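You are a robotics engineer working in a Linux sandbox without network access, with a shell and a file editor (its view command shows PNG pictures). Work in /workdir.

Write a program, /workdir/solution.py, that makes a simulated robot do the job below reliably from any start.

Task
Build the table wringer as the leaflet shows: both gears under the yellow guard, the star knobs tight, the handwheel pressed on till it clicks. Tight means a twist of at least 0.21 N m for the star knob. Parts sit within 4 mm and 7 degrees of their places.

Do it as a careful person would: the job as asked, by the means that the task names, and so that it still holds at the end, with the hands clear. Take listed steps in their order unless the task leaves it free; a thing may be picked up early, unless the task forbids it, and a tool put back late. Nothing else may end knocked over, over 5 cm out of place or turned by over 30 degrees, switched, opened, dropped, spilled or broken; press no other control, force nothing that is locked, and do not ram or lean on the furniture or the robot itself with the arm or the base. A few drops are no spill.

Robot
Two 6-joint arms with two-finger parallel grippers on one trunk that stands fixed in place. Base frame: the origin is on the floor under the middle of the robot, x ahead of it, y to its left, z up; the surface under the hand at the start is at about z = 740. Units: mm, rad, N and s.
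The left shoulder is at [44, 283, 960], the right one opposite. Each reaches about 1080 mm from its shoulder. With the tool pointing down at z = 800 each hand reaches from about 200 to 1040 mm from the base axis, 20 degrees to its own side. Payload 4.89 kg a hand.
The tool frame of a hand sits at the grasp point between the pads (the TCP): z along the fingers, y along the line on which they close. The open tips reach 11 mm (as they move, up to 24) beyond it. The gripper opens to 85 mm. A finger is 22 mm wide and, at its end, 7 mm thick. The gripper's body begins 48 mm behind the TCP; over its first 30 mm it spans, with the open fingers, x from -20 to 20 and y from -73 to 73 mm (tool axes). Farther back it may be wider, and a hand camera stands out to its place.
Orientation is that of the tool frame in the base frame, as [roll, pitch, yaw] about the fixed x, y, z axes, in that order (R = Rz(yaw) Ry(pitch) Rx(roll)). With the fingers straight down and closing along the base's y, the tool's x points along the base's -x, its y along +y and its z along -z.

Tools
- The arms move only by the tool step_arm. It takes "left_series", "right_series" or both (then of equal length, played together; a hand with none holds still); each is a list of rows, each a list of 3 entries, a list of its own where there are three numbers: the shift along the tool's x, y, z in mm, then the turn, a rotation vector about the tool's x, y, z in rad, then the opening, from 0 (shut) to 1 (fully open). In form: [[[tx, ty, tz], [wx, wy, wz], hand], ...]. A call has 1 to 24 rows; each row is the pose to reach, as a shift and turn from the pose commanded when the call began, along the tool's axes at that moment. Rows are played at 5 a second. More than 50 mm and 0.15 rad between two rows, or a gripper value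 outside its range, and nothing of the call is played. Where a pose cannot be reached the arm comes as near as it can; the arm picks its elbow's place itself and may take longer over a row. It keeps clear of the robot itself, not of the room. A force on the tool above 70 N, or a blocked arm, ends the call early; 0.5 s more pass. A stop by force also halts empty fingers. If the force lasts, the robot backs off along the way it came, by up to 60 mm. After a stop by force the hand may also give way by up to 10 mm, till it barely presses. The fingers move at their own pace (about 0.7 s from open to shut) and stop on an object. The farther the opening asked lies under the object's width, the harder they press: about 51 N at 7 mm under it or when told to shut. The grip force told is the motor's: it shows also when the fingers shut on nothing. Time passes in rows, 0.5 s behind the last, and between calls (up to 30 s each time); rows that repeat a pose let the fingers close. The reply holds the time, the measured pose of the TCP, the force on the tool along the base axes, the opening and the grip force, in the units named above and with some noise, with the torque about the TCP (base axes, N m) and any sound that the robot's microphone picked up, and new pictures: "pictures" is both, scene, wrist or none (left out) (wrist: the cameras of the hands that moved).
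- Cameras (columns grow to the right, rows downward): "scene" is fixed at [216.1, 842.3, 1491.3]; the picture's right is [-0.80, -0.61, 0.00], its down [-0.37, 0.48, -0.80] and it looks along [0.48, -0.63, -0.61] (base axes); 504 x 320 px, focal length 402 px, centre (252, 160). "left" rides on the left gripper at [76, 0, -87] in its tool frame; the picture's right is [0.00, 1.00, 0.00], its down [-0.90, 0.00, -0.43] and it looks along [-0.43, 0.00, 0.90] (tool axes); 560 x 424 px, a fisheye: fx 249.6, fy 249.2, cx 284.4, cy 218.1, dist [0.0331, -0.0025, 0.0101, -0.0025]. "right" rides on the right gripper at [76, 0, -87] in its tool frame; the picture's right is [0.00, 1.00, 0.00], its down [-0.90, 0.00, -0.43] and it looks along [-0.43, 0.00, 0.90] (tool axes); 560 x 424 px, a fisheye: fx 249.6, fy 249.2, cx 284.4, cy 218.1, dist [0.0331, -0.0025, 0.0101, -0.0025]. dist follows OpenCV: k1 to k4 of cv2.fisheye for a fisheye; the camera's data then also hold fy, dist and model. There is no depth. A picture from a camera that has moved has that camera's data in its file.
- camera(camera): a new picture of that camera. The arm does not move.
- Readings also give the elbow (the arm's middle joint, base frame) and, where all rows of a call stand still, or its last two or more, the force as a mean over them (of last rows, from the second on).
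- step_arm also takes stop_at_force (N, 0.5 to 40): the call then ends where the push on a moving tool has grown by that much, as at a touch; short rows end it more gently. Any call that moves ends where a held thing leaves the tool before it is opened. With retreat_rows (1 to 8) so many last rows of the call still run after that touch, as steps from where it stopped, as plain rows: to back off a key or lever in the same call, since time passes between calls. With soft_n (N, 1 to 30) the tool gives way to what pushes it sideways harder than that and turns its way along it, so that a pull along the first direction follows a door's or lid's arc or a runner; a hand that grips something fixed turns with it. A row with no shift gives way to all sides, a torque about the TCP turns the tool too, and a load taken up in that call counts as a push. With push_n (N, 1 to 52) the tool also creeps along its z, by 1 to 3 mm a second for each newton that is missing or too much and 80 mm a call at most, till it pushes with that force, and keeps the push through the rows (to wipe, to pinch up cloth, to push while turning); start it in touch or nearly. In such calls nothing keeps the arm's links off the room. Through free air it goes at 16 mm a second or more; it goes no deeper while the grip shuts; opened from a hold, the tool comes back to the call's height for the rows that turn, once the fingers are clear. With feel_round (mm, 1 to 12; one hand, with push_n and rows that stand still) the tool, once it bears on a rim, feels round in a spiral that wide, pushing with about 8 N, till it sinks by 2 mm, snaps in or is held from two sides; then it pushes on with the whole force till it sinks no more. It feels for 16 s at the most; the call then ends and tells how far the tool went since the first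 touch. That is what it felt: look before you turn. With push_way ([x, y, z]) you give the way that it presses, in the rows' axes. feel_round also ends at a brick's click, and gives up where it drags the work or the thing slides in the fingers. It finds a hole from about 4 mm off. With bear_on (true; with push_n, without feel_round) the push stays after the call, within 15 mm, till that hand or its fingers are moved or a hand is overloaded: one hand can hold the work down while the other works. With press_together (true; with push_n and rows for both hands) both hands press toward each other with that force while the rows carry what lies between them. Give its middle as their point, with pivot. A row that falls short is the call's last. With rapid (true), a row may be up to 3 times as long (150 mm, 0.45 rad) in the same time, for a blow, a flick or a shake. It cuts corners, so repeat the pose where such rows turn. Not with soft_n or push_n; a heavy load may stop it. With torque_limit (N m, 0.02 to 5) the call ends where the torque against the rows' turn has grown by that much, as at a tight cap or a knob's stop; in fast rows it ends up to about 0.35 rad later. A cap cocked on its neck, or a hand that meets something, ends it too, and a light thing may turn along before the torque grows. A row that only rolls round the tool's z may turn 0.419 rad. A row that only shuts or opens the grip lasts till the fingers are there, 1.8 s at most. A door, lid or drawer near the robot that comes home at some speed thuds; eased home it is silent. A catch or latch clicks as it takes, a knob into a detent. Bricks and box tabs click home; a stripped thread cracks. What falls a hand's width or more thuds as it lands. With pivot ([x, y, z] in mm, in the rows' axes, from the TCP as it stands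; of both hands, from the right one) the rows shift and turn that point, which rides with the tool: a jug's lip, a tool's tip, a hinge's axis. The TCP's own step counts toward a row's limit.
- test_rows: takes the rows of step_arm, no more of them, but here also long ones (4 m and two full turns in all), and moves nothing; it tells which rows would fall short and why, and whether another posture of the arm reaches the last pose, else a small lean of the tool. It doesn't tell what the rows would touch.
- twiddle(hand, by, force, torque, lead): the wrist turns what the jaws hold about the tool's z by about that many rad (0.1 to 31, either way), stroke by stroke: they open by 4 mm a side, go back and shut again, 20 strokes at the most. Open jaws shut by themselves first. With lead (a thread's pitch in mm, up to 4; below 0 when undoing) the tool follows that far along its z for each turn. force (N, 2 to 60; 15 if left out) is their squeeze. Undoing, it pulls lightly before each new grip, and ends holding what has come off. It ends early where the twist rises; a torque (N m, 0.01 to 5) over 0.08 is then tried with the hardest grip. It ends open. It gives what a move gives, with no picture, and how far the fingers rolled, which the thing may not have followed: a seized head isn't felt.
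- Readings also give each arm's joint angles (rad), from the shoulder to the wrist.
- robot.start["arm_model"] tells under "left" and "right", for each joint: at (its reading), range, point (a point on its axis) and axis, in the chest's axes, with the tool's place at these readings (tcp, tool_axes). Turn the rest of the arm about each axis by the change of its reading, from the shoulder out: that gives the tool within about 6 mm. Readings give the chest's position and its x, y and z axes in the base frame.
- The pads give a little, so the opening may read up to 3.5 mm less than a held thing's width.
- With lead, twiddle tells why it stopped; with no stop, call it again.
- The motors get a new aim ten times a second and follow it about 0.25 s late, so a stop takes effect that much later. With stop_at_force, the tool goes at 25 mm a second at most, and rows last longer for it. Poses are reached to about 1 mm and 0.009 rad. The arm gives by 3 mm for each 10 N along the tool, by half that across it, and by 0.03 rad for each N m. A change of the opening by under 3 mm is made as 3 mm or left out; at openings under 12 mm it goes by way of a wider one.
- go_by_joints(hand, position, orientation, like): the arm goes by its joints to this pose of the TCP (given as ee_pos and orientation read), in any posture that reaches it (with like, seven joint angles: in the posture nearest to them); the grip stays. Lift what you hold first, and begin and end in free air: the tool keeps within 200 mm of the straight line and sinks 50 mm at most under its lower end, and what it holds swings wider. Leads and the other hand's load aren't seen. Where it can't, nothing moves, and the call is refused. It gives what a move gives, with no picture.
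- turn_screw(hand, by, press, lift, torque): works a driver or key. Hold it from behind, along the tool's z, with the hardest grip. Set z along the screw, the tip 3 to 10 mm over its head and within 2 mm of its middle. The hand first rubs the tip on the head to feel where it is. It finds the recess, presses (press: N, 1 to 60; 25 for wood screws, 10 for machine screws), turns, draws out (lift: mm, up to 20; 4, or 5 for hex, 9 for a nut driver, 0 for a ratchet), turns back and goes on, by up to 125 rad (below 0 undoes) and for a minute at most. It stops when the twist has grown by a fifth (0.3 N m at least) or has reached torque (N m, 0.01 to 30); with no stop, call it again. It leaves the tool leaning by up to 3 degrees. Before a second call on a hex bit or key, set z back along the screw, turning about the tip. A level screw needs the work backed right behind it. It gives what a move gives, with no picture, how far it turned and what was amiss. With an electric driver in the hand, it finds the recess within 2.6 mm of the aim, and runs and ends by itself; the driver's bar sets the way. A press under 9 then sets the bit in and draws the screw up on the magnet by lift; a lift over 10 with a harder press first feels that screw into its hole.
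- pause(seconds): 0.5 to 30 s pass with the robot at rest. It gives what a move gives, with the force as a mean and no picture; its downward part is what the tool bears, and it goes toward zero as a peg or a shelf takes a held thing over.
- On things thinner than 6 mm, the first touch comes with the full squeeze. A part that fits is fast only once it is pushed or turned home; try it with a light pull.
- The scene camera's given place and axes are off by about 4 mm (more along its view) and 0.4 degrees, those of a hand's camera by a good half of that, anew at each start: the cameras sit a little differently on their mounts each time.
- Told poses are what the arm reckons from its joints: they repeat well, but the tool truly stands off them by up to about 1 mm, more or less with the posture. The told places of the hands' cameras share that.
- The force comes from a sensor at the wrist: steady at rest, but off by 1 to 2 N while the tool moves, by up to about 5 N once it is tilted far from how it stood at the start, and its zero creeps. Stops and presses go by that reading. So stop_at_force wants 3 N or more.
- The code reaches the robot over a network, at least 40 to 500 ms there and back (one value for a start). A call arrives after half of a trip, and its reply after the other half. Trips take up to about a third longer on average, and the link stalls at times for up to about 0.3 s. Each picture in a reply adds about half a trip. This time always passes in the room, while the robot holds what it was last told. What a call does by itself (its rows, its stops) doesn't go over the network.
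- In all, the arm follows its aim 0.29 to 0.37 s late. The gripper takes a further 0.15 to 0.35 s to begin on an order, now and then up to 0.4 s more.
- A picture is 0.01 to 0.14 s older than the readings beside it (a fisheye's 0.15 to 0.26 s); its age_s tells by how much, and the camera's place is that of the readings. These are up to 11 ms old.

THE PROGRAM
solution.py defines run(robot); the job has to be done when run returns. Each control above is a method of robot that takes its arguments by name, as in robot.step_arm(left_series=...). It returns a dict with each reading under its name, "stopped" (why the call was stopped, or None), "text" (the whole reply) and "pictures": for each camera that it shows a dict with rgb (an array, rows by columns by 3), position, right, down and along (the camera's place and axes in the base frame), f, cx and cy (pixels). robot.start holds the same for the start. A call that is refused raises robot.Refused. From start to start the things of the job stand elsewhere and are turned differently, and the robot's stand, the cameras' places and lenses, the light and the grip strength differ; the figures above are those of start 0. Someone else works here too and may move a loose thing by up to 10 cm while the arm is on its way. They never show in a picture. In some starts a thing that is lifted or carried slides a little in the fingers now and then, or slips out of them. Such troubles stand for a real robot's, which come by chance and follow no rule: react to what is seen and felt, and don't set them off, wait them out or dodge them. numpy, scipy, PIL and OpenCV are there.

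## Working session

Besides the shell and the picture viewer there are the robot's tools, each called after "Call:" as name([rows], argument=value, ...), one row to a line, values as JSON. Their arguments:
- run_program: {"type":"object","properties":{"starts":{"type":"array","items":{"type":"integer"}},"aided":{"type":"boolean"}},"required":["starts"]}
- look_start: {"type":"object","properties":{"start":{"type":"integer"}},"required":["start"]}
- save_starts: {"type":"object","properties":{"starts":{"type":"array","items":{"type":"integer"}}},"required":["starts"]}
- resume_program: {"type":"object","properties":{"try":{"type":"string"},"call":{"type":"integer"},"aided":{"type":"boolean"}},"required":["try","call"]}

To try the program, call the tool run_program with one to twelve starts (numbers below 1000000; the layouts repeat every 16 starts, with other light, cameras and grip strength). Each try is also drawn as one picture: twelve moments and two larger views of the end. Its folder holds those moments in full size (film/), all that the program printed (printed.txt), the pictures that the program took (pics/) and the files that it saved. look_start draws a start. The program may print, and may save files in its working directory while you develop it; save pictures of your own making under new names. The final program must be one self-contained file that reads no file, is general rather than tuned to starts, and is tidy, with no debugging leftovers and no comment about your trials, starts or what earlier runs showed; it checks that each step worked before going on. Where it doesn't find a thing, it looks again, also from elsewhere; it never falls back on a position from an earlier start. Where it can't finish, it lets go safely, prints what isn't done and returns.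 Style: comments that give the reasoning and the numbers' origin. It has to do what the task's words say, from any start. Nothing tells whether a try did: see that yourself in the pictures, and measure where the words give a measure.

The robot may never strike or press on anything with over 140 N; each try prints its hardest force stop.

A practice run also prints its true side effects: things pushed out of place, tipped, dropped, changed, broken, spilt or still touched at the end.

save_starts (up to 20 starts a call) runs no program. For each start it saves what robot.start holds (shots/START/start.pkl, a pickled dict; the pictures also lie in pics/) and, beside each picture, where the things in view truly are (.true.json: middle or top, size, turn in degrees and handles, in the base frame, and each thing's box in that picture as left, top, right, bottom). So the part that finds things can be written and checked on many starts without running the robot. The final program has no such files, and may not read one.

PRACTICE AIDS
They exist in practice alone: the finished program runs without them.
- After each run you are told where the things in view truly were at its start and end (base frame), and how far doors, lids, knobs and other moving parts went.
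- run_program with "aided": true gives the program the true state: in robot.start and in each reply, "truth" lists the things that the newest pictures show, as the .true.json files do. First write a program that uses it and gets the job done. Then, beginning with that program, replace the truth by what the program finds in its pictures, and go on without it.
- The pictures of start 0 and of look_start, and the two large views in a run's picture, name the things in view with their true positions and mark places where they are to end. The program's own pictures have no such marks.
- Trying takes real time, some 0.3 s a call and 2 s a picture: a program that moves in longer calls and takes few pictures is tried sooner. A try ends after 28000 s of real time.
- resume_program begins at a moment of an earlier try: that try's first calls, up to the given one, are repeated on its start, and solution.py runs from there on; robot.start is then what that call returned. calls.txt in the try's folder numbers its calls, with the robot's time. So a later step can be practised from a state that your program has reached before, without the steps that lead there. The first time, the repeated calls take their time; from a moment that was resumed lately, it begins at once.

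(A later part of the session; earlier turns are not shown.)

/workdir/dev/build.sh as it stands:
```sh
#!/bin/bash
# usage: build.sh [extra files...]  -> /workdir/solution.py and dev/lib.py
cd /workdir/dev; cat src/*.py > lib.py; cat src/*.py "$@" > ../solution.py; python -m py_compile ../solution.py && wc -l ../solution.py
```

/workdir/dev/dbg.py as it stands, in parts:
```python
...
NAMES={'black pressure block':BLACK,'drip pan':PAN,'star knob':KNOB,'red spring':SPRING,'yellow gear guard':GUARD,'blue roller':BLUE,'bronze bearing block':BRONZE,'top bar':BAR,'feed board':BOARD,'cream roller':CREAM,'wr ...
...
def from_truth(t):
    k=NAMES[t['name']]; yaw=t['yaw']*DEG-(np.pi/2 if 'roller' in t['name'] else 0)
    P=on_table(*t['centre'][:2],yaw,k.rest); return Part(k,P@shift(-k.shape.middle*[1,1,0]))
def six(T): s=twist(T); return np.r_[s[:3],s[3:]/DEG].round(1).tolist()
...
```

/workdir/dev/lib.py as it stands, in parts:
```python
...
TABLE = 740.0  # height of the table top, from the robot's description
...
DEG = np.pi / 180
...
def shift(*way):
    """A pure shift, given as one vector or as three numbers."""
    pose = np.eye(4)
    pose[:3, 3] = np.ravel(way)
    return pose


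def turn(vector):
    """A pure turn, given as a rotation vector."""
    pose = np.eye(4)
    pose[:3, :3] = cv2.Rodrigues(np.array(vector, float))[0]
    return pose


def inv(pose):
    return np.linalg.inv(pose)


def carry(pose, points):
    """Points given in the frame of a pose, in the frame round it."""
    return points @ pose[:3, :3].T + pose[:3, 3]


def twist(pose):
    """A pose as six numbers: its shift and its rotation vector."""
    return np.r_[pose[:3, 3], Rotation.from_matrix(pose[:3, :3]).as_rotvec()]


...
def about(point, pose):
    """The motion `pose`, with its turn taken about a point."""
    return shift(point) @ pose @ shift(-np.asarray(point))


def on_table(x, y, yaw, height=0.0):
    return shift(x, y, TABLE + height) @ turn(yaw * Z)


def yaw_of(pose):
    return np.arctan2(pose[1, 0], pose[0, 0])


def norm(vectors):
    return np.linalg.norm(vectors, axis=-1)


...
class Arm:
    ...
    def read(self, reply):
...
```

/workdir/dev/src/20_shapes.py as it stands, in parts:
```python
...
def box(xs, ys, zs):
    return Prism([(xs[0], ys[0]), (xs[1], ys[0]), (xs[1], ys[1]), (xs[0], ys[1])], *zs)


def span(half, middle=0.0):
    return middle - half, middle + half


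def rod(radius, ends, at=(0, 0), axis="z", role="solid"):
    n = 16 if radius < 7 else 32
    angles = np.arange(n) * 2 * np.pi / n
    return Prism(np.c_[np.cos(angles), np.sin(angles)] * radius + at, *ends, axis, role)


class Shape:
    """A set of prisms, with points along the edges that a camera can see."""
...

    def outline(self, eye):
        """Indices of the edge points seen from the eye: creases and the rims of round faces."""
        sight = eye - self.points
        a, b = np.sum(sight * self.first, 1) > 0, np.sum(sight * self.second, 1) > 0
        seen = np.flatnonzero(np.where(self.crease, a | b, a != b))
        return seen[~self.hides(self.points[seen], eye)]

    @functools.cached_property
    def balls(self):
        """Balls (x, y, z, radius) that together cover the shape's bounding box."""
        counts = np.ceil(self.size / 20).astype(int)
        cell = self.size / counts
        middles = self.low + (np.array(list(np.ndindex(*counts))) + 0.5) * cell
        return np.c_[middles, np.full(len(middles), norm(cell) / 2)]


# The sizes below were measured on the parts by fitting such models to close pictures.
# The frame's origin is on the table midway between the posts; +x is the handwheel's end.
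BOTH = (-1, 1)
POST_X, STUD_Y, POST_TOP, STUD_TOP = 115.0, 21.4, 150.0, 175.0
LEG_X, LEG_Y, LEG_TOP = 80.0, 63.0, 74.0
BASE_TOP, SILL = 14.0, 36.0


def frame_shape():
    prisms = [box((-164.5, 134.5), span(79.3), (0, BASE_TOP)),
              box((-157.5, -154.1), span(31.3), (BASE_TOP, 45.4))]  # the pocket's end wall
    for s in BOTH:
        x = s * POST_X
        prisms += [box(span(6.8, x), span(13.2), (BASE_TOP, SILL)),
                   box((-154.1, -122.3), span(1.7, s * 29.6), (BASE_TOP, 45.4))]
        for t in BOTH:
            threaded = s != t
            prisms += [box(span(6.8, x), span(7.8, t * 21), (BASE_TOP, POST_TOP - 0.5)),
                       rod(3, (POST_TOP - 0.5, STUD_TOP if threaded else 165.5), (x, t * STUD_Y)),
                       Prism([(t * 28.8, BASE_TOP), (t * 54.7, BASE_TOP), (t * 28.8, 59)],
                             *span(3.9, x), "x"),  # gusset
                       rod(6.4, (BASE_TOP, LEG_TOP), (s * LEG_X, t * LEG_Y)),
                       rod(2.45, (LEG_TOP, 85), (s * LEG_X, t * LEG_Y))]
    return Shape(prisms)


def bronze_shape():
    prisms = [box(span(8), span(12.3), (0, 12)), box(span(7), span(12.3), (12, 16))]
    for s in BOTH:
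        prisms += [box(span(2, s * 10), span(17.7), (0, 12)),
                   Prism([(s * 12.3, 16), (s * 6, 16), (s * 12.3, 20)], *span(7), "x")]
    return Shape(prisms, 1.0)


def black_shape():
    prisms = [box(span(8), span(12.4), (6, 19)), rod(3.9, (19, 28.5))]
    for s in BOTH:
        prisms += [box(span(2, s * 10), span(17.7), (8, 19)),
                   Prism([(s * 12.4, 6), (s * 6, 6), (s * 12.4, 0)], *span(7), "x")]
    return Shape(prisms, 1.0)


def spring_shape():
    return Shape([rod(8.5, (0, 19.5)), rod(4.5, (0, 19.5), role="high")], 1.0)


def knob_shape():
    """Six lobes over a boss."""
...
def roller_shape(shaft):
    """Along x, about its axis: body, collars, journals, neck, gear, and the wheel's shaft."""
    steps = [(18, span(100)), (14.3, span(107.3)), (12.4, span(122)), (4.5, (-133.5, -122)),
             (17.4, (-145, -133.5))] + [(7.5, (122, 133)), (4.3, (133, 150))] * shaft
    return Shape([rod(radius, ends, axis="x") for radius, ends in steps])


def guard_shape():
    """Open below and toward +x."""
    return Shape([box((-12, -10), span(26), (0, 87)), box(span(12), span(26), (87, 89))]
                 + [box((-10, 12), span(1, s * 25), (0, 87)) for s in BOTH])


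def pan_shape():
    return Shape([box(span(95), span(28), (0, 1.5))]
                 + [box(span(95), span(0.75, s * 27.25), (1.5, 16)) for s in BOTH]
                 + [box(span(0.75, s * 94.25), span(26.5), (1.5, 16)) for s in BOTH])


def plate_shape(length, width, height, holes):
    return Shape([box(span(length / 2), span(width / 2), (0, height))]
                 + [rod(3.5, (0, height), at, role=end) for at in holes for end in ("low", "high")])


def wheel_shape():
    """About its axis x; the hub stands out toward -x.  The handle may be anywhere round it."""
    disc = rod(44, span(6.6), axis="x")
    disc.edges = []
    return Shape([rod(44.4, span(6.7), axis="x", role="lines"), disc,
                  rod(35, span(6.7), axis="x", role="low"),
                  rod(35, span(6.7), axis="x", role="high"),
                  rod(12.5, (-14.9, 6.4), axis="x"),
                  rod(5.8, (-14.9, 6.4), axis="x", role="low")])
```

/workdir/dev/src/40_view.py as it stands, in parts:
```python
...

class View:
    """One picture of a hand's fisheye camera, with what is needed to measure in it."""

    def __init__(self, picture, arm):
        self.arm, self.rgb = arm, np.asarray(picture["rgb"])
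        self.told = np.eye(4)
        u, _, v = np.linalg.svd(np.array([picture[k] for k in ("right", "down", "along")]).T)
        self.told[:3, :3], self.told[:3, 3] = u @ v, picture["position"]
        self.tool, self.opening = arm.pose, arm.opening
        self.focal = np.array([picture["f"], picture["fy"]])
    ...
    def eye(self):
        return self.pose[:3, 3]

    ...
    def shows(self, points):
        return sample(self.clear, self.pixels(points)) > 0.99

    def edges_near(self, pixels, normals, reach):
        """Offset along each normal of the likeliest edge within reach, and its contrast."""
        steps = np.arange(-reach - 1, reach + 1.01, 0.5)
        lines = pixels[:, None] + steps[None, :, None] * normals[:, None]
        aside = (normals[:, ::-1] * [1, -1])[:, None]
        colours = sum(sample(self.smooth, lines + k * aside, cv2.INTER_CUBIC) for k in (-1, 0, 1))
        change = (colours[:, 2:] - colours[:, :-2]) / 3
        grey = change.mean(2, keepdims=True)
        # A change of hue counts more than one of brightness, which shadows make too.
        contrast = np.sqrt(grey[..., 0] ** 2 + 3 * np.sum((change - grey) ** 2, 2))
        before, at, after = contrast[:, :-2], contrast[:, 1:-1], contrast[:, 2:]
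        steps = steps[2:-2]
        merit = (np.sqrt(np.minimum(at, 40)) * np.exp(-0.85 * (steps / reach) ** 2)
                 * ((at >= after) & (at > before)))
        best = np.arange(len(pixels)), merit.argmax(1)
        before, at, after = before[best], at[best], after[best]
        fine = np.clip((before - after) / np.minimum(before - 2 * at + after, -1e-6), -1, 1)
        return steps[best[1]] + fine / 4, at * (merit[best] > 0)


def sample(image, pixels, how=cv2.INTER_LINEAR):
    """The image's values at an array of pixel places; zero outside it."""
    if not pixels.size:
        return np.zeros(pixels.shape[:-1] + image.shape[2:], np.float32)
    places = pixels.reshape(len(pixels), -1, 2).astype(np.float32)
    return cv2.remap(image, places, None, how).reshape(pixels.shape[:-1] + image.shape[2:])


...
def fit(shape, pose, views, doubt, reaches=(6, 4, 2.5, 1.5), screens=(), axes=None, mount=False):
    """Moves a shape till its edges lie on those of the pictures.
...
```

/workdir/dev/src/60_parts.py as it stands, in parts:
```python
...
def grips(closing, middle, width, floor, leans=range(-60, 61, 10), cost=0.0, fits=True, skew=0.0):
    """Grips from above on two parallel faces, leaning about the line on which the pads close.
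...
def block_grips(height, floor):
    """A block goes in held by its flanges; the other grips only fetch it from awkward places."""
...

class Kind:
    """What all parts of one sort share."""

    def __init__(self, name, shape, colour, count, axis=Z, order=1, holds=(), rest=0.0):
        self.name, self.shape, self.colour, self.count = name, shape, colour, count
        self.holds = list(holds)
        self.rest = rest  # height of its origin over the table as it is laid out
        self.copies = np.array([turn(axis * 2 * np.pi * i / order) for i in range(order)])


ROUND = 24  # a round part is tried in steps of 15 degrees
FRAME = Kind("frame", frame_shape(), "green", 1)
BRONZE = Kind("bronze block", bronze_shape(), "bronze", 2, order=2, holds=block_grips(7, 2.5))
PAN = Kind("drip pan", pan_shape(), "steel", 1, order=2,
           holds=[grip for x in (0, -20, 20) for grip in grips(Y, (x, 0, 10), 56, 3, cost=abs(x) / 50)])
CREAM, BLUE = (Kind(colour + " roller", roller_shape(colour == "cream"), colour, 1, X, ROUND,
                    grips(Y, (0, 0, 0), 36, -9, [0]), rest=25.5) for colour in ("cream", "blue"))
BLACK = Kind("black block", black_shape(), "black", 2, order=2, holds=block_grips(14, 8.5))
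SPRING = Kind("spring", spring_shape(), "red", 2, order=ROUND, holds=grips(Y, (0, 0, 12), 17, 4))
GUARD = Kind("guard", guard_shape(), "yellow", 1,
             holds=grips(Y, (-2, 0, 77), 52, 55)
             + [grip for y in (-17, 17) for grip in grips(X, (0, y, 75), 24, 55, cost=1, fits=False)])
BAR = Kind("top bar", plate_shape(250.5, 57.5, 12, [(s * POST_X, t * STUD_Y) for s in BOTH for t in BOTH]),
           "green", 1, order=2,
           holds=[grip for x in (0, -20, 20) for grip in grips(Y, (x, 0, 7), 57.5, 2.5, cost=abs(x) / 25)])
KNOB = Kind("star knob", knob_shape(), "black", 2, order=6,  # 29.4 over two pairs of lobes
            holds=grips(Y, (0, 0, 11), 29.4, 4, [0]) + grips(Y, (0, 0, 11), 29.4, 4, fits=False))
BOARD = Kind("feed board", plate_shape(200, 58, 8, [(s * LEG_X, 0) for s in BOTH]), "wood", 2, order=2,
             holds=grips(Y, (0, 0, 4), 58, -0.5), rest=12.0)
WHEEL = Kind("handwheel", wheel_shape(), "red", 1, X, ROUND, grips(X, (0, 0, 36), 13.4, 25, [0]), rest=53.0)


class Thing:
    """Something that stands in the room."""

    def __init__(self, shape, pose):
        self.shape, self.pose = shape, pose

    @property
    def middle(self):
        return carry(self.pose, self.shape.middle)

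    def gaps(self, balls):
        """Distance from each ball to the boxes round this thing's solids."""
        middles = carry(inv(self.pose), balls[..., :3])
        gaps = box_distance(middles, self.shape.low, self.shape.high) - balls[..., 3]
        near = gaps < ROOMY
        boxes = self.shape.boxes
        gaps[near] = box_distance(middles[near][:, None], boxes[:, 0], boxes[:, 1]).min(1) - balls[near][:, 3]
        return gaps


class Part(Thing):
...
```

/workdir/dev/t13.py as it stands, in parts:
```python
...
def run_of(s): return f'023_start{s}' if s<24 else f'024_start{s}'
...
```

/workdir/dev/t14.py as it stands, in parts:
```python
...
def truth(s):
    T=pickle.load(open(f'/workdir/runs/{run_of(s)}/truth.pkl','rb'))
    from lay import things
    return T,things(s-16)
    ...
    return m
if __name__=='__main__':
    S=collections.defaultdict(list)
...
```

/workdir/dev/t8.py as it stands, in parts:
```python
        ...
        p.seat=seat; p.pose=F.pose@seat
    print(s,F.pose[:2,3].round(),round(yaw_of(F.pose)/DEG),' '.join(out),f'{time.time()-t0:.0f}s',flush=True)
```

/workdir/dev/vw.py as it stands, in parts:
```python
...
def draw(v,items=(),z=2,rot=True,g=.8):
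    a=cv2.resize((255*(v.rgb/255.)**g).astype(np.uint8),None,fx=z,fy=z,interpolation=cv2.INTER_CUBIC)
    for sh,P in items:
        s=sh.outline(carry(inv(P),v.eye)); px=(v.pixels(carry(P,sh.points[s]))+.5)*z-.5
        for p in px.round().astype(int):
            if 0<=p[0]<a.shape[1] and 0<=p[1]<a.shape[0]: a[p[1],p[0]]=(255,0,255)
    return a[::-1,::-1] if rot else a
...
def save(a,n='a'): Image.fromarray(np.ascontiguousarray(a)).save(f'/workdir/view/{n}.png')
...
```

```bash
cd /workdir/dev; python - <<'E'
p='src/40_view.py'; s=open(p).read()
s=s.replace('''class View:
''','''# Ranges of hue (degrees), saturation and brightness, as the parts look beside the grey table.
COLOURS = {"green": ((95, 180), (0.15, 1), (0, 1.3)),
           "blue": ((195, 230), (0.4, 1), (0.2, 3)),
           "red": ((-20, 18), (0.4, 1), (0.15, 3)),
           "bronze": ((20, 45), (0.45, 1), (0.2, 3)),
           "yellow": ((39, 60), (0.55, 1), (0.45, 3)),
           "wood": ((20, 45), (0.33, 0.72), (0.55, 3)),
           "cream": ((20, 100), (0.045, 0.25), (0.95, 3)),
           "black": ((-60, 300), (0, 1), (0, 0.65))}


class View:
''')
s=s.replace('''    def edges_near(self''','''    @functools.cached_property
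    def tones(self):
        """Hue, saturation and brightness of each pixel, taking the table round it as white."""
        def terms(pixels):  # lamps and lens shade the table smoothly
            u, v = np.moveaxis((pixels - self.centre) / self.focal, -1, 0)
            return np.stack([np.ones_like(u), u, v, u * u, u * v, v * v], -1)
        ground = ground_grid(TABLE, 15.0)[7:-7, 12:-12].reshape(-1, 3)
        pixels = self.pixels(ground[self.shows(ground)])
        logs = np.log(sample(self.smooth, pixels) + 1)
        white = np.median(logs, 0)
        for share in (60, 70, 70):  # most of what lies there is bare table
            miss = norm(logs - white)
            bare = miss <= np.percentile(miss, share)
            factors = np.linalg.lstsq(terms(pixels[bare]), logs[bare], rcond=None)[0]
            white = terms(pixels) @ factors
        everywhere = np.indices(self.rgb.shape[1::-1]).T
        white = np.exp(np.clip(terms(everywhere) @ factors, white.min(0), white.max(0)))
        tones = cv2.cvtColor((self.smooth / white).astype(np.float32), cv2.COLOR_RGB2HSV)
        tones[..., 0] = (tones[..., 0] + 60) % 360 - 60  # so that red is one range
        return tones

    def coloured(self, colour):
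        """Mask of the pixels of a colour.  Steel mirrors the table, and shows only by its glints."""
        if colour == "steel":
            bright, patch = self.tones[..., 2], np.ones((5, 5), np.uint8)
            glints = cv2.morphologyEx(bright, cv2.MORPH_GRADIENT, patch) > 0.2
            return glints & (self.tones[..., 1] < 0.25)
        low, high = np.array(COLOURS[colour]).T
        return np.all((self.tones >= low) & (self.tones <= high), 2)

    def covered(self, things):
        """Mask of the pixels that known things take up."""
        mask = np.zeros(self.rgb.shape[:2], np.uint8)
        for thing in things:
            for prism in thing.shape.solids:
                corners = carry(thing.pose, prism.corners)
                # The lens bends long edges, so points along them go into the hull too.
                points = [np.linspace(corners, np.roll(corners, k, 0), 5) for k in (1, len(corners) // 2)]
                hull = cv2.convexHull(self.pixels(np.reshape(points, (-1, 3))).round().astype(np.int32))
                cv2.fillConvexPoly(mask, hull, 1)
        return cv2.dilate(mask, np.ones((5, 5), np.uint8)) > 0

    def edges_near(self''')
s=s.replace('''def sample(image''','''def ground_grid(height, step):
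    """Points on a level plane over the part of the table that the arms can reach."""
    x, y = np.meshgrid(np.arange(540, 1160, step), np.arange(-780, 780, step), indexing="ij")
    return np.dstack([x, y, np.full(x.shape, height)])


def sample(image''')
open(p,'w').write(s)

p='src/20_shapes.py'; s=open(p).read()
s=s.replace('''    """About its axis x; the hub stands out toward -x.  The handle may be anywhere round it."""''','''    """About its axis x; the hub stands out toward -x, the handle toward +x."""''')
s=s.replace('''                  rod(5.8, (-14.9, 6.4), axis="x", role="low")])
''','''                  rod(5.8, (-14.9, 6.4), axis="x", role="low"),
                  rod(6.5, (6.6, 41), (36, 0), axis="x")])


# The stands: two ribbed rails under the rollers, two battens under the boards, a grooved block.
ROLLER_REST = Shape([box(span(9.5, s * 69), span(55.7), (0, 13.5)) for s in BOTH]
                    + [box(span(59.5), span(11.5), (0, 4))])
BOARD_REST = Shape([box(span(7, s * 60), span(80), (0, 12)) for s in BOTH]
                   + [box(span(53), span(6), (0, 8))])
WHEEL_REST = Shape([box(span(28), span(50), (0, 24))])
''')
open(p,'w').write(s)

p='src/60_parts.py'; s=open(p).read()
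a=s.index('class Kind:'); b=s.index('class Thing:')
s=s[:a]+'''class Kind:
    """What all parts of one sort share."""

    def __init__(self, name, shape, colour, count, holds, level, order=1, axis=Z, rest=0.0):
        self.name, self.shape, self.colour, self.count = name, shape, colour, count
        self.holds = holds
        self.level = level  # height over its origin of the outline that shows best from above
        self.rest = rest  # height of its origin over the table as it is laid out
        self.copies = np.array([turn(axis * 2 * np.pi * i / order) for i in range(order)])


ROUND = 24  # a round part is tried in steps of 15 degrees
FRAME = Kind("frame", frame_shape(), "green", 1, [], 14)
BRONZE = Kind("bronze block", bronze_shape(), "bronze", 2, block_grips(7, 2.5), 12, 2)
PAN = Kind("drip pan", pan_shape(), "steel", 1,
           [grip for x in (0, -20, 20) for grip in grips(Y, (x, 0, 10), 56, 3, cost=abs(x) / 50)], 10, 2)
CREAM, BLUE = (Kind(colour + " roller", roller_shape(colour == "cream"), colour, 1,
                    grips(Y, (0, 0, 0), 36, -9, [0]), 0, ROUND, X, 25.5) for colour in ("cream", "blue"))
BLACK = Kind("black block", black_shape(), "black", 2, block_grips(14, 8.5), 15, 2)
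SPRING = Kind("spring", spring_shape(), "red", 2, grips(Y, (0, 0, 12), 17, 4), 12, ROUND)
GUARD = Kind("guard", guard_shape(), "yellow", 1,
             grips(Y, (-2, 0, 77), 52, 55)
             + [grip for y in (-17, 17) for grip in grips(X, (0, y, 75), 24, 55, cost=1, fits=False)], 60)
BAR = Kind("top bar", plate_shape(250.5, 57.5, 12, [(s * POST_X, t * STUD_Y) for s in BOTH for t in BOTH]),
           "green", 1,
           [grip for x in (0, -20, 20) for grip in grips(Y, (x, 0, 7), 57.5, 2.5, cost=abs(x) / 25)], 10, 2)
KNOB = Kind("star knob", knob_shape(), "black", 2, grips(Y, (0, 0, 12.5), 31.5, 4), 14, ROUND)
BOARD = Kind("feed board", plate_shape(200, 58, 8, [(s * LEG_X, 0) for s in BOTH]), "wood", 2,
             grips(Y, (0, 0, 4), 58, -0.5), 8, 2, rest=12.0)
WHEEL = Kind("handwheel", wheel_shape(), "red", 1, grips(X, (0, 0, 36), 13.4, 25, [0]), 0, rest=52.0)


'''+s[b:]
open(p,'w').write(s)
E
cat > src/65_search.py <<'E'


# ---------------------------------------------------------------- finding parts

CELL = 3.0  # of the map from above; about two pixels
FLAT = np.array([8, 8, 0.3, 0.001, 0.001, 0.2])  # how far off a part may be that stands on the table


def footprint(shape, lie, level):
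    """A kernel for the map from above: positive on a shape's cut at a level, negative round it."""
    half = int(norm(shape.size) / 2 / CELL) + 6
    inside = np.zeros((2 * half + 1,) * 2, np.uint8)
    for prism in shape.solids:
        corners = carry(lie, prism.corners)
        if corners[:, 2].min() <= level + 30:
            cells = 16 * (corners[:, 1::-1] / CELL + half)
            cv2.fillConvexPoly(inside, cv2.convexHull(cells.round().astype(np.int32)), 1, shift=4)
    around = cv2.dilate(inside, cv2.getStructuringElement(cv2.MORPH_ELLIPSE, (9, 9))) - inside
    return (inside / inside.sum() - around / around.sum()).astype(np.float32)


def patches(kind, lie, views, known):
    """Poses at which the views show a patch of a kind's colour and outline, the best first."""
    level = lie[2, 3] + kind.level
    grid = ground_grid(TABLE + level, CELL)
    votes, weights = np.zeros((2, *grid.shape[:2]), np.float32)
    for view in views:
        pixels = view.pixels(grid)
        weight = (sample(view.clear * ~view.covered(known), pixels)
                  * (300 / norm(grid - view.eye)) ** 3)  # near views are sharper and steeper
        votes += weight * sample(view.coloured(kind.colour).astype(np.float32), pixels)
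        weights += weight
    chart = votes / (weights + 0.05)
    yaws = np.arange(0, 2 * np.pi, np.pi / max(6, int(kind.shape.size.max() / 8)))
    scores = np.array([cv2.filter2D(chart, -1, footprint(kind.shape, turn(yaw * Z) @ lie, level))
                       for yaw in yaws])
    best = scores.max(0)
    for _ in range(6):
        cell = np.unravel_index(best.argmax(), best.shape)
        if best[cell] < 0.2:
            break
        yield best[cell], on_table(*grid[cell][:2], yaws[scores[:, cell[0], cell[1]].argmax()]) @ lie
        best[norm(grid - grid[cell]) < max(25, kind.shape.size.max() / 4)] = 0


def best_fit(kind, guess, views, known):
    """Fits a kind's edges near a patch, which tells its place well and its heading poorly."""
    middle = carry(guess, kind.shape.middle)
    views = sorted((view for view in views if view.shows(middle[None])[0]),
                   key=lambda view: norm(view.eye - middle))[:4]
    screens = [thing for thing in known if norm(thing.middle - middle) < 350]
    small = kind.shape.size[:2].max() < 60
    turns = np.arange(0, 360 if len(kind.copies) == 1 else 180, 30) if small else (0, 180)
    # A long part's patch is only its coloured stretch, which may lie off its middle.
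    slides = (0,) if small else (0, -12, 12)
    starts = [about(middle, turn(angle * DEG * Z)) @ guess @ shift(slide * X)
              for angle in turns for slide in slides]
    pose, _ = max((fit(kind.shape, start, views, FLAT, (6, 4, 3, 2), screens) for start in starts),
                  key=lambda result: result[1])
    return fit(kind.shape, pose, views, FLAT, (3, 2, 1.5), screens)
E
./build.sh dbg.py; cat > t17.py <<'E'
from t14 import *
import time
def calibrated(s):
    V=views(run_of(s)); T,T0=truth(s); F=[from_truth(t) for t in T0 if 'frame' in t['name']][0]
    for side in('left','right'):
        W=[v for v in V if v.arm.side==side]; a=W[0].arm; a.mount=np.eye(4)
        for v in W: v.arm=a
        P,f=fit(F.shape,F.pose,W[2:],FLAT,(8,6,4,3)); P,f=fit(F.shape,P,W[2:],[3,3,.1,.001,.001,.02],(4,3,2,2,1.5,1.5),mount=True)
    return V,[from_truth(t) for t in T0 if t['name'] in NAMES]
if __name__=='__main__':
  for s in map(int,sys.argv[1:]):
    V,parts=calibrated(s); known=[]; print('=====',s)
    for k in (FRAME,BLUE,CREAM,BOARD,BAR,GUARD,WHEEL,PAN,SPRING,BRONZE,KNOB,BLACK):
        t0=time.time(); out=[]; res=[]
        for sc,g in patches(k,shift(Z*k.rest),V,known):
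            P,f=best_fit(k,g,V,known); p=Part(k,P); near=min(parts,key=lambda q:norm(q.middle-p.middle)); d=norm(near.middle-p.middle)
            a=min(norm(twist(inv(near.pose@c)@P)[3:]) for c in k.copies)/DEG
            out.append((f'[{sc:.2f} {f:.2f} '+(f'OK {d:.1f} {a:.0f}]' if near.kind is k and d<20 else f'{near.kind.name[:5]}]' if d<20 else f'@{P[0,3]:.0f},{P[1,3]:.0f}]'))); res.append((f,p))
        known+=[q for q in parts if q.kind is k and k is not KNOB] if k is not WHEEL else [max(res,key=lambda r:r[0])[1]]
        print(f'{k.name[:6]:6}',*out,f'{time.time()-t0:.0f}s',flush=True)
E
(python t17.py 16 17 > /tmp/o1 &) ; python t17.py 21 29; sleep 3; cat /tmp/o1
```

```text
1056 ../solution.py
===== 21
frame  [0.53 0.63 OK 0.5 0] [0.32 0.10 @870,322] [0.32 0.10 @907,369] [0.31 0.49 @987,-81] [0.29 0.21 @1080,-4] [0.29 0.17 @998,14] 9s
blue r [0.68 0.78 OK 0.8 1] [0.49 0.52 @711,54] [0.48 0.50 @697,-20] [0.27 0.33 @719,99] [0.25 0.27 @684,-87] 2s
cream  [0.66 0.74 OK 0.4 1] [0.46 0.44 @775,53] [0.42 0.39 @754,-64] [0.22 0.29 @789,125] 2s
feed b [0.68 0.72 OK 1.8 0] [0.67 0.78 OK 1.5 0] [0.46 0.46 @902,-428] [0.45 0.45 @919,-340] [0.40 0.53 @965,-438] [0.38 0.46 @986,-351] 2s
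top ba [0.65 0.90 OK 0.8 0] [0.45 0.60 @859,364] [0.41 0.57 @968,357] [0.28 0.46 @806,368] [0.25 0.39 @1029,353] 1s
guard  [0.63 0.78 OK 1.6 1] [0.37 0.32 @814,476] [0.32 0.32 @791,410] [0.26 0.31 OK 16.8 149] [0.22 0.23 @789,376] 1s
handwh [0.49 0.65 @736,-292] [0.35 0.22 @708,-300] [0.29 0.20 @744,-269] [0.25 0.16 @739,-319] 2s
drip p [0.41 0.32 @1166,32] [0.34 0.43 @1028,-744] [0.33 0.35 @993,-743] [0.32 0.26 @1172,68] [0.31 0.43 @1067,-744] [0.29 0.28 @1162,19] 3s
spring [0.81 0.79 OK 0.5 2] [0.75 0.77 OK 1.0 7] 1s
bronze [0.78 0.65 OK 0.6 0] [0.68 0.73 OK 0.5 0] [0.56 0.25 @705,-281] [0.51 0.27 @768,-271] [0.45 0.31 @747,72] [0.44 0.32 @721,-62] 2s
star k [0.67 0.70 OK 0.1 0] [0.63 0.36 black] [0.57 0.40 black] [0.54 0.33 @867,-377] [0.52 0.83 OK 0.9 1] [0.50 0.26 @748,85] 2s
black  [0.77 0.56 OK 0.9 0] [0.72 0.31 star ] [0.72 0.58 OK 1.5 0] [0.58 0.42 star ] [0.50 0.28 @753,94] [0.48 0.26 @782,-290] 2s
===== 29
frame  [0.52 0.69 OK 0.5 0] [0.35 0.16 @893,-3] [0.33 0.09 @824,488] [0.31 0.17 @844,115] [0.29 0.21 @776,49] [0.27 0.20 @909,-71] 10s
blue r [0.67 0.89 OK 1.2 0] [0.48 0.65 @632,40] [0.47 0.52 @631,-53] [0.24 0.37 @629,-120] [0.24 0.34 @629,94] 2s
cream  [0.44 0.81 OK 1.1 1] [0.30 0.49 @696,50] [0.28 0.40 @695,-64] [0.28 0.33 @730,-664] 2s
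feed b [0.64 0.86 OK 2.4 0] [0.59 0.84 OK 1.6 0] [0.46 0.61 @901,-386] [0.41 0.50 @898,-296] [0.37 0.61 @977,-382] [0.35 0.54 @972,-292] 2s
top ba [0.72 0.97 OK 1.0 0] [0.46 0.57 @876,505] [0.46 0.59 @784,473] [0.29 0.39 @708,447] [0.28 0.46 @927,522] [0.22 0.32 @1155,-794] 1s
guard  [0.37 0.88 OK 0.9 1] [0.31 0.36 @991,178] [0.28 0.34 @948,161] [0.25 0.49 @995,156] 3s
handwh [0.47 0.79 @700,-268] [0.32 0.27 @665,-263] [0.30 0.38 @730,-263] [0.25 0.29 @678,-283] 2s
drip p [0.41 0.21 @927,290] [0.34 0.19 @949,297] [0.34 0.36 @1071,-80] [0.30 0.30 @948,371] [0.30 0.33 @1171,231] [0.29 0.44 @1079,-21] 3s
spring [0.78 0.91 OK 1.5 5] [0.73 0.84 OK 1.7 7] [0.29 0.46 @1122,192] [0.25 0.38 @1110,30] 1s
bronze [0.76 0.81 OK 1.0 0] [0.72 0.71 OK 1.6 0] [0.53 0.34 @1081,-97] [0.50 0.39 @665,-67] [0.50 0.26 @1092,-58] [0.43 0.39 @663,62] 3s
star k [0.74 0.83 OK 0.6 1] [0.67 0.49 black] [0.57 0.47 black] [0.51 0.36 @662,-81] [0.51 0.40 @664,67] [0.51 0.79 OK 0.9 3] 2s
black  [0.73 0.69 OK 2.1 0] [0.70 0.33 star ] [0.64 0.62 OK 1.7 2] [0.54 0.44 star ] [0.52 0.42 @660,-74] [0.51 0.21 @666,98] 2s
===== 16
frame  [0.57 0.61 OK 1.5 0] [0.37 0.49 @874,24] [0.35 0.16 @889,118] [0.31 0.12 @782,507] [0.31 0.08 @838,533] [0.31 0.20 @942,101] 8s
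blue r [0.70 0.79 OK 1.3 0] [0.50 0.46 @635,58] [0.49 0.52 @638,-38] [0.25 0.32 @633,105] [0.25 0.33 @640,-93] 2s
cream  [0.58 0.80 OK 0.8 0] [0.40 0.40 @699,70] [0.39 0.48 @702,-59] 2s
feed b [0.76 0.71 OK 1.4 0] [0.72 0.90 OK 2.3 0] [0.50 0.39 @924,-263] [0.46 0.58 @867,-370] [0.46 0.60 @939,-353] [0.44 0.46 @846,-281] 2s
top ba [0.78 0.82 OK 2.4 0] [0.54 0.58 @829,508] [0.54 0.47 @791,616] [0.33 0.39 @850,447] [0.33 0.39 @773,666] [0.24 0.10 @628,-739] 1s
guard  [0.49 0.90 OK 1.2 0] [0.41 0.90 OK 1.2 0] [0.39 0.87 OK 1.2 0] [0.26 0.39 @997,319] [0.24 0.32 @1070,380] 2s
handwh [0.50 0.74 @702,-195] [0.31 0.30 @726,-194] [0.30 0.23 @672,-202] [0.24 0.25 @679,-210] 2s
drip p [0.31 0.24 @1113,-633] [0.30 0.18 @1034,-620] [0.30 0.19 @985,-619] [0.28 0.21 @940,-618] [0.28 0.39 @1124,-215] [0.26 0.38 @1102,-113] 2s
spring [0.83 0.66 OK 1.7 7] [0.74 0.63 OK 1.3 1] [0.29 0.42 @1121,-65] 1s
bronze [0.80 0.52 OK 1.3 0] [0.74 0.62 OK 0.3 1] [0.53 0.24 @736,-181] [0.46 0.27 @1137,-226] [0.45 0.28 @1122,-176] [0.31 0.17 @710,-181] 2s
star k [0.78 0.76 OK 0.7 0] [0.61 0.52 black] [0.59 0.72 OK 0.9 0] [0.56 0.38 @815,-336] [0.47 0.47 @970,-299] [0.46 0.37 black] 2s
black  [0.71 0.28 star ] [0.70 0.78 OK 0.9 0] [0.65 0.35 star ] [0.52 0.35 OK 6.8 1] [0.47 0.25 @737,-176] [0.44 0.31 @601,-661] 2s
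===== 17
frame  [0.47 0.68 OK 1.4 0] [0.31 0.22 @944,117] [0.31 0.07 @951,479] [0.30 0.11 @964,423] [0.29 0.21 @994,162] [0.28 0.08 @931,498] 9s
blue r [0.67 0.72 @733,11] [0.49 0.54 @737,-36] [0.47 0.56 @730,42] [0.27 0.35 @742,-93] [0.25 0.31 @721,133] 2s
cream  [0.48 0.79 OK 0.6 0] [0.33 0.39 @803,-54] [0.32 0.55 @792,61] 2s
feed b [0.67 0.87 OK 1.6 0] [0.62 0.96 OK 0.2 0] [0.47 0.46 @996,-273] [0.45 0.52 @942,-346] [0.39 0.57 @992,-381] [0.34 0.55 @1043,-306] 1s
top ba [0.72 0.93 OK 2.6 0] [0.48 0.57 @905,467] [0.45 0.53 @1003,478] [0.30 0.43 @845,460] [0.27 0.37 @1070,486] 1s
guard  [0.56 0.83 OK 1.3 180] [0.30 0.28 @778,153] [0.28 0.30 @802,217] [0.23 0.25 @768,182] 3s
handwh [0.38 0.77 @796,-250] [0.34 0.26 @819,-253] [0.33 0.24 @785,-269] [0.27 0.27 @768,-259] [0.24 0.33 @798,-254] [0.23 0.79 @796,-250] 2s
drip p [0.40 0.28 @1169,318] [0.33 0.45 @1131,133] [0.30 0.45 @1151,12] [0.30 0.25 @1108,246] [0.29 0.24 @975,-635] [0.28 0.43 @1036,-642] 3s
spring [0.84 0.85 OK 1.4 1] [0.82 0.84 OK 0.9 6] [0.28 0.50 @1142,291] [0.25 0.45 @1155,133] 1s
bronze [0.77 0.83 OK 1.7 0] [0.66 0.68 OK 3.1 0] [0.56 0.32 @773,-54] [0.55 0.29 @824,-222] [0.42 0.43 @757,-234] [0.42 0.33 @1153,31] 2s
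star k [0.78 0.72 OK 2.0 0] [0.64 0.46 black] [0.64 0.81 OK 1.5 0] [0.63 0.35 black] [0.59 0.35 @1154,58] [0.57 0.25 @775,-80] 2s
black  [0.75 0.79 OK 2.0 1] [0.72 0.27 star ] [0.72 0.67 OK 0.4 0] [0.68 0.41 star ] [0.58 0.30 @774,-78] [0.55 0.42 @1163,62] 2s
```

```bash
cd /workdir/dev; cat > t18.py <<'E'
from t17 import *
ims=[]
for s in (16,21,25,29):
    V=views(run_of(s))
    for v in V[:2]:
        b=v.tones[...,2]; k=np.ones((5,5),np.uint8)
        lb=np.log(b+.05)
        th=cv2.morphologyEx(lb,cv2.MORPH_CLOSE,k)-cv2.morphologyEx(lb,cv2.MORPH_OPEN,k)
        m=(cv2.blur(th,(3,3))>.12)&(v.tones[...,1]<.25)
        a=v.rgb.copy(); c=a.copy(); c[m]=(255,0,255)
        ims+=[a[::-1,::-1][60:,60:480],c[::-1,::-1][60:,60:480]]
save(grid(ims,4))
E
python t18.py
```

```text
(no output)
```

View /workdir/view/a.png

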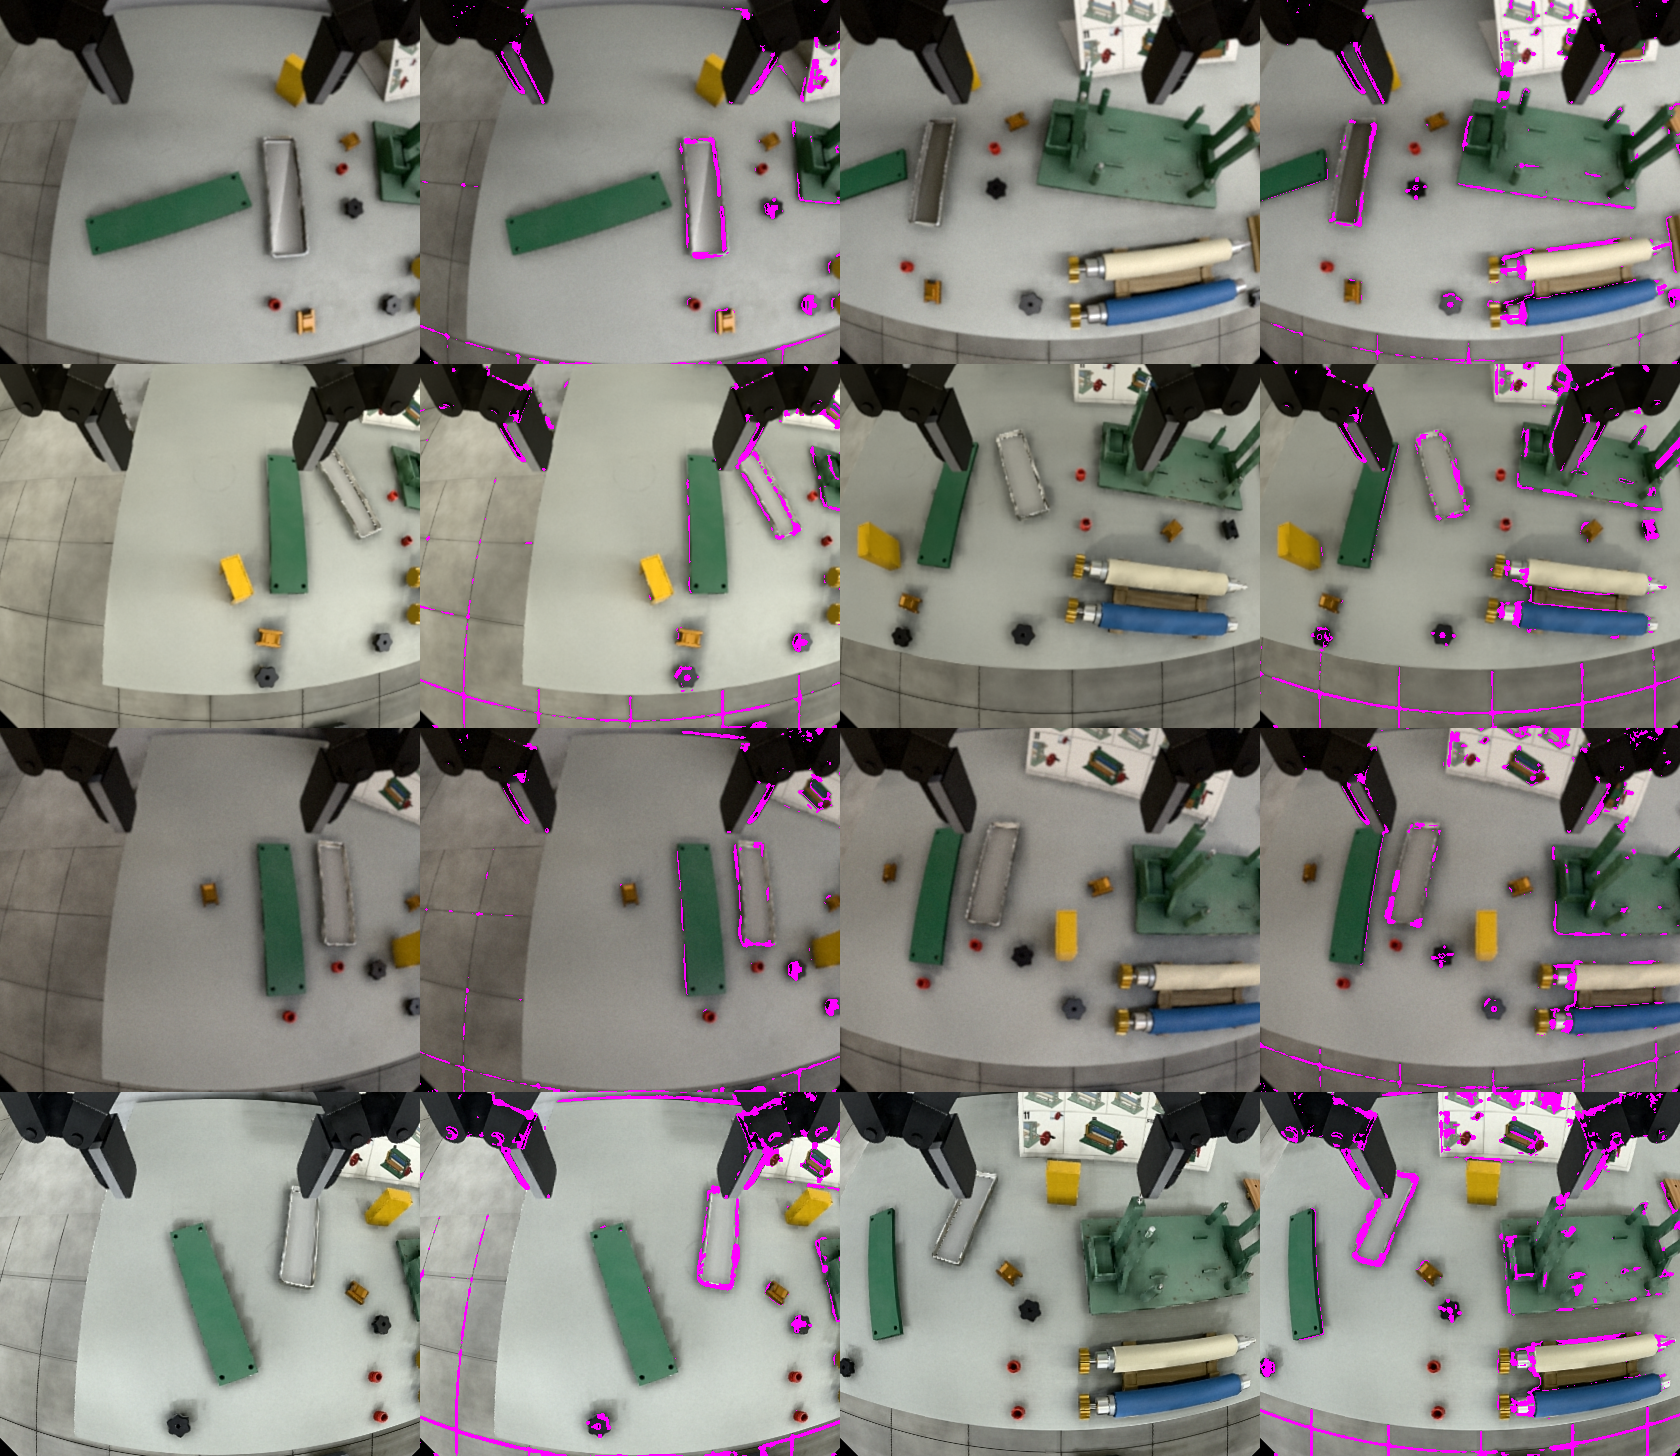

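```bash
cd /workdir/dev; python - <<'E'
p='src/40_view.py'; s=open(p).read()
a=s.index('        """Mask of the pixels of a colour.'); b=s.index('        low, high = np.array(COLOURS')
s=s[:a]+'''        """Mask of the pixels of a colour.  Steel mirrors the table; its rims show as thin lines."""
        if colour == "steel":
            bright, patch = np.log(self.tones[..., 2] + 0.05), np.ones((5, 5), np.uint8)
            lines = (cv2.morphologyEx(bright, cv2.MORPH_CLOSE, patch)
                     - cv2.morphologyEx(bright, cv2.MORPH_OPEN, patch))
            return (cv2.blur(lines, (3, 3)) > 0.07) & (self.tones[..., 1] < 0.25)
'''+s[b:]
s=s.replace('"bronze": ((20, 45), (0.45, 1), (0.2, 3))','"bronze": ((20, 55), (0.45, 1), (0.2, 3))')
open(p,'w').write(s)
p='src/60_parts.py'; s=open(p).read()
s=s.replace("level, order=1, axis=Z, rest=0.0):","level, order=1, axis=Z, rest=0.0, mark=None):")
s=s.replace("        self.copies =","        self.mark = mark  # a point and its colour, which tell one end from the other\n        self.copies =")
s=s.replace("0, ROUND, X, 25.5) for colour in","0, ROUND, X, 25.5, ((-139, 0, 0), \"bronze\"))\n               for colour in")
s=s.replace("cost=1, fits=False)], 60)","cost=1, fits=False)],\n             88, mark=((-11, 0, 8), \"yellow\"))")
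s=s.replace("cost=abs(x) / 50)], 10, 2)","cost=abs(x) / 50)], 12, 2)")
open(p,'w').write(s)
p='src/65_search.py'; s=open(p).read()
s=s.replace("if corners[:, 2].min() <= level + 30:","if corners[:, 2].min() <= level <= corners[:, 2].max():")
s=s.replace("    around = cv2.dilate(","    inside = cv2.dilate(inside, cv2.getStructuringElement(cv2.MORPH_ELLIPSE, (3, 3)))  # for blur\n    around = cv2.dilate(")
s=s.replace('''    for _ in range(6):
        cell = np.unravel_index(best.argmax(), best.shape)
        if best[cell] < 0.2:
            break
''','''    least = max(0.15, 0.6 * best.max())
    for _ in range(5):
        cell = np.unravel_index(best.argmax(), best.shape)
        if best[cell] < least:
            break
''').replace("max(25, kind.shape.size.max() / 4)","max(25, kind.shape.size[:2].max() / 3)")
s=s.replace('''    pose, _ = max((fit(kind.shape, start, views, FLAT, (6, 4, 3, 2), screens) for start in starts),
                  key=lambda result: result[1])
''','''
    def merit(result):
        pose, found = result
        if kind.mark:
            point = carry(pose, np.array([kind.mark[0]]))
            found += 0.3 * np.mean([sample(np.float32(view.coloured(kind.mark[1])), view.pixels(point))
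                                    for view in views])
        return found

    pose, _ = max((fit(kind.shape, start, views, FLAT, (6, 4, 3, 2), screens) for start in starts), key=merit)
''')
open(p,'w').write(s)
E
./build.sh dbg.py; cat > t19.py <<'E'
from t17 import *
ims=[]
for s in map(int,sys.argv[1:]):
    V,parts=calibrated(s); get=lambda k:[p for p in parts if p.kind is k]
    sc,g=next(patches(WHEEL,shift(Z*52),V,get(FRAME))); W,f=best_fit(WHEEL,g,V,[])
    W2,f2=fit(WHEEL.shape,W,[v for v in V if v.arm.side=='right'],[2,2,3,.2,.01,.02],(4,3,2,1.5),axes=W)
    print(s,six(W),round(f,2),six(inv(W)@W2),round(f2,2),[six(inv(get(BOARD)[0].pose)@get(BOARD)[1].pose)],six(inv(get(CREAM)[0].pose)@get(BLUE)[0].pose))
    m=(get(BOARD)[0].pose+get(BOARD)[1].pose)/2
    items=[(WHEEL.shape,W),(WHEEL_REST,on_table(*W[:2,3],yaw_of(W))),(BOARD_REST,on_table(*m[:2,3],yaw_of(m)))]
    R=[v for v in V if v.arm.side=='right']
    for c in (W[:3,3],m[:3,3]):
      for v in R[:2]:
        a=draw(v,items,2.5,False); p=(v.pixels(c)*2.5).astype(int); ims.append(a[max(0,p[1]-200):p[1]+200,max(0,p[0]-200):p[0]+200][::-1,::-1])
save(grid(ims,4))
E
python t19.py 18 20 22 26
```

```text
1070 ../solution.py
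18 [684.0, -218.0, 792.8, -0.0, 0.0, 86.9] 0.54 [-0.4, -0.6, 0.9, -4.6, 0.1, -0.2] 0.6 [[-0.7, 90.1, 0.0, 0.0, 0.0, -0.0]] [1.4, -64.1, 0.0, 0.0, 0.0, 0.0]
20 [728.6, -197.1, 792.8, -0.0, -0.0, -87.8] 0.79 [-0.0, 0.0, 0.4, -2.9, -0.2, 0.1] 0.8 [[0.4, -89.5, 0.0, 0.0, 0.0, 0.0]] [-0.4, -64.5, 0.0, 0.0, 0.0, 0.0]
22 [699.0, -221.3, 792.7, 0.0, 0.0, -76.5] 0.76 [-0.1, 0.4, 0.5, -3.4, 0.1, 0.2] 0.73 [[-0.1, 90.1, 0.0, 0.0, 0.0, -0.0]] [0.6, -63.6, 0.0, 0.0, 0.0, 0.0]
26 [703.5, -284.9, 792.1, 0.0, 0.0, -86.6] 0.76 [-0.0, -0.1, -0.2, -3.1, 0.1, -0.1] 0.74 [[-0.9, -90.1, 0.0, 0.0, 0.0, 0.0]] [0.2, -63.9, 0.0, 0.0, 0.0, 0.0]
```

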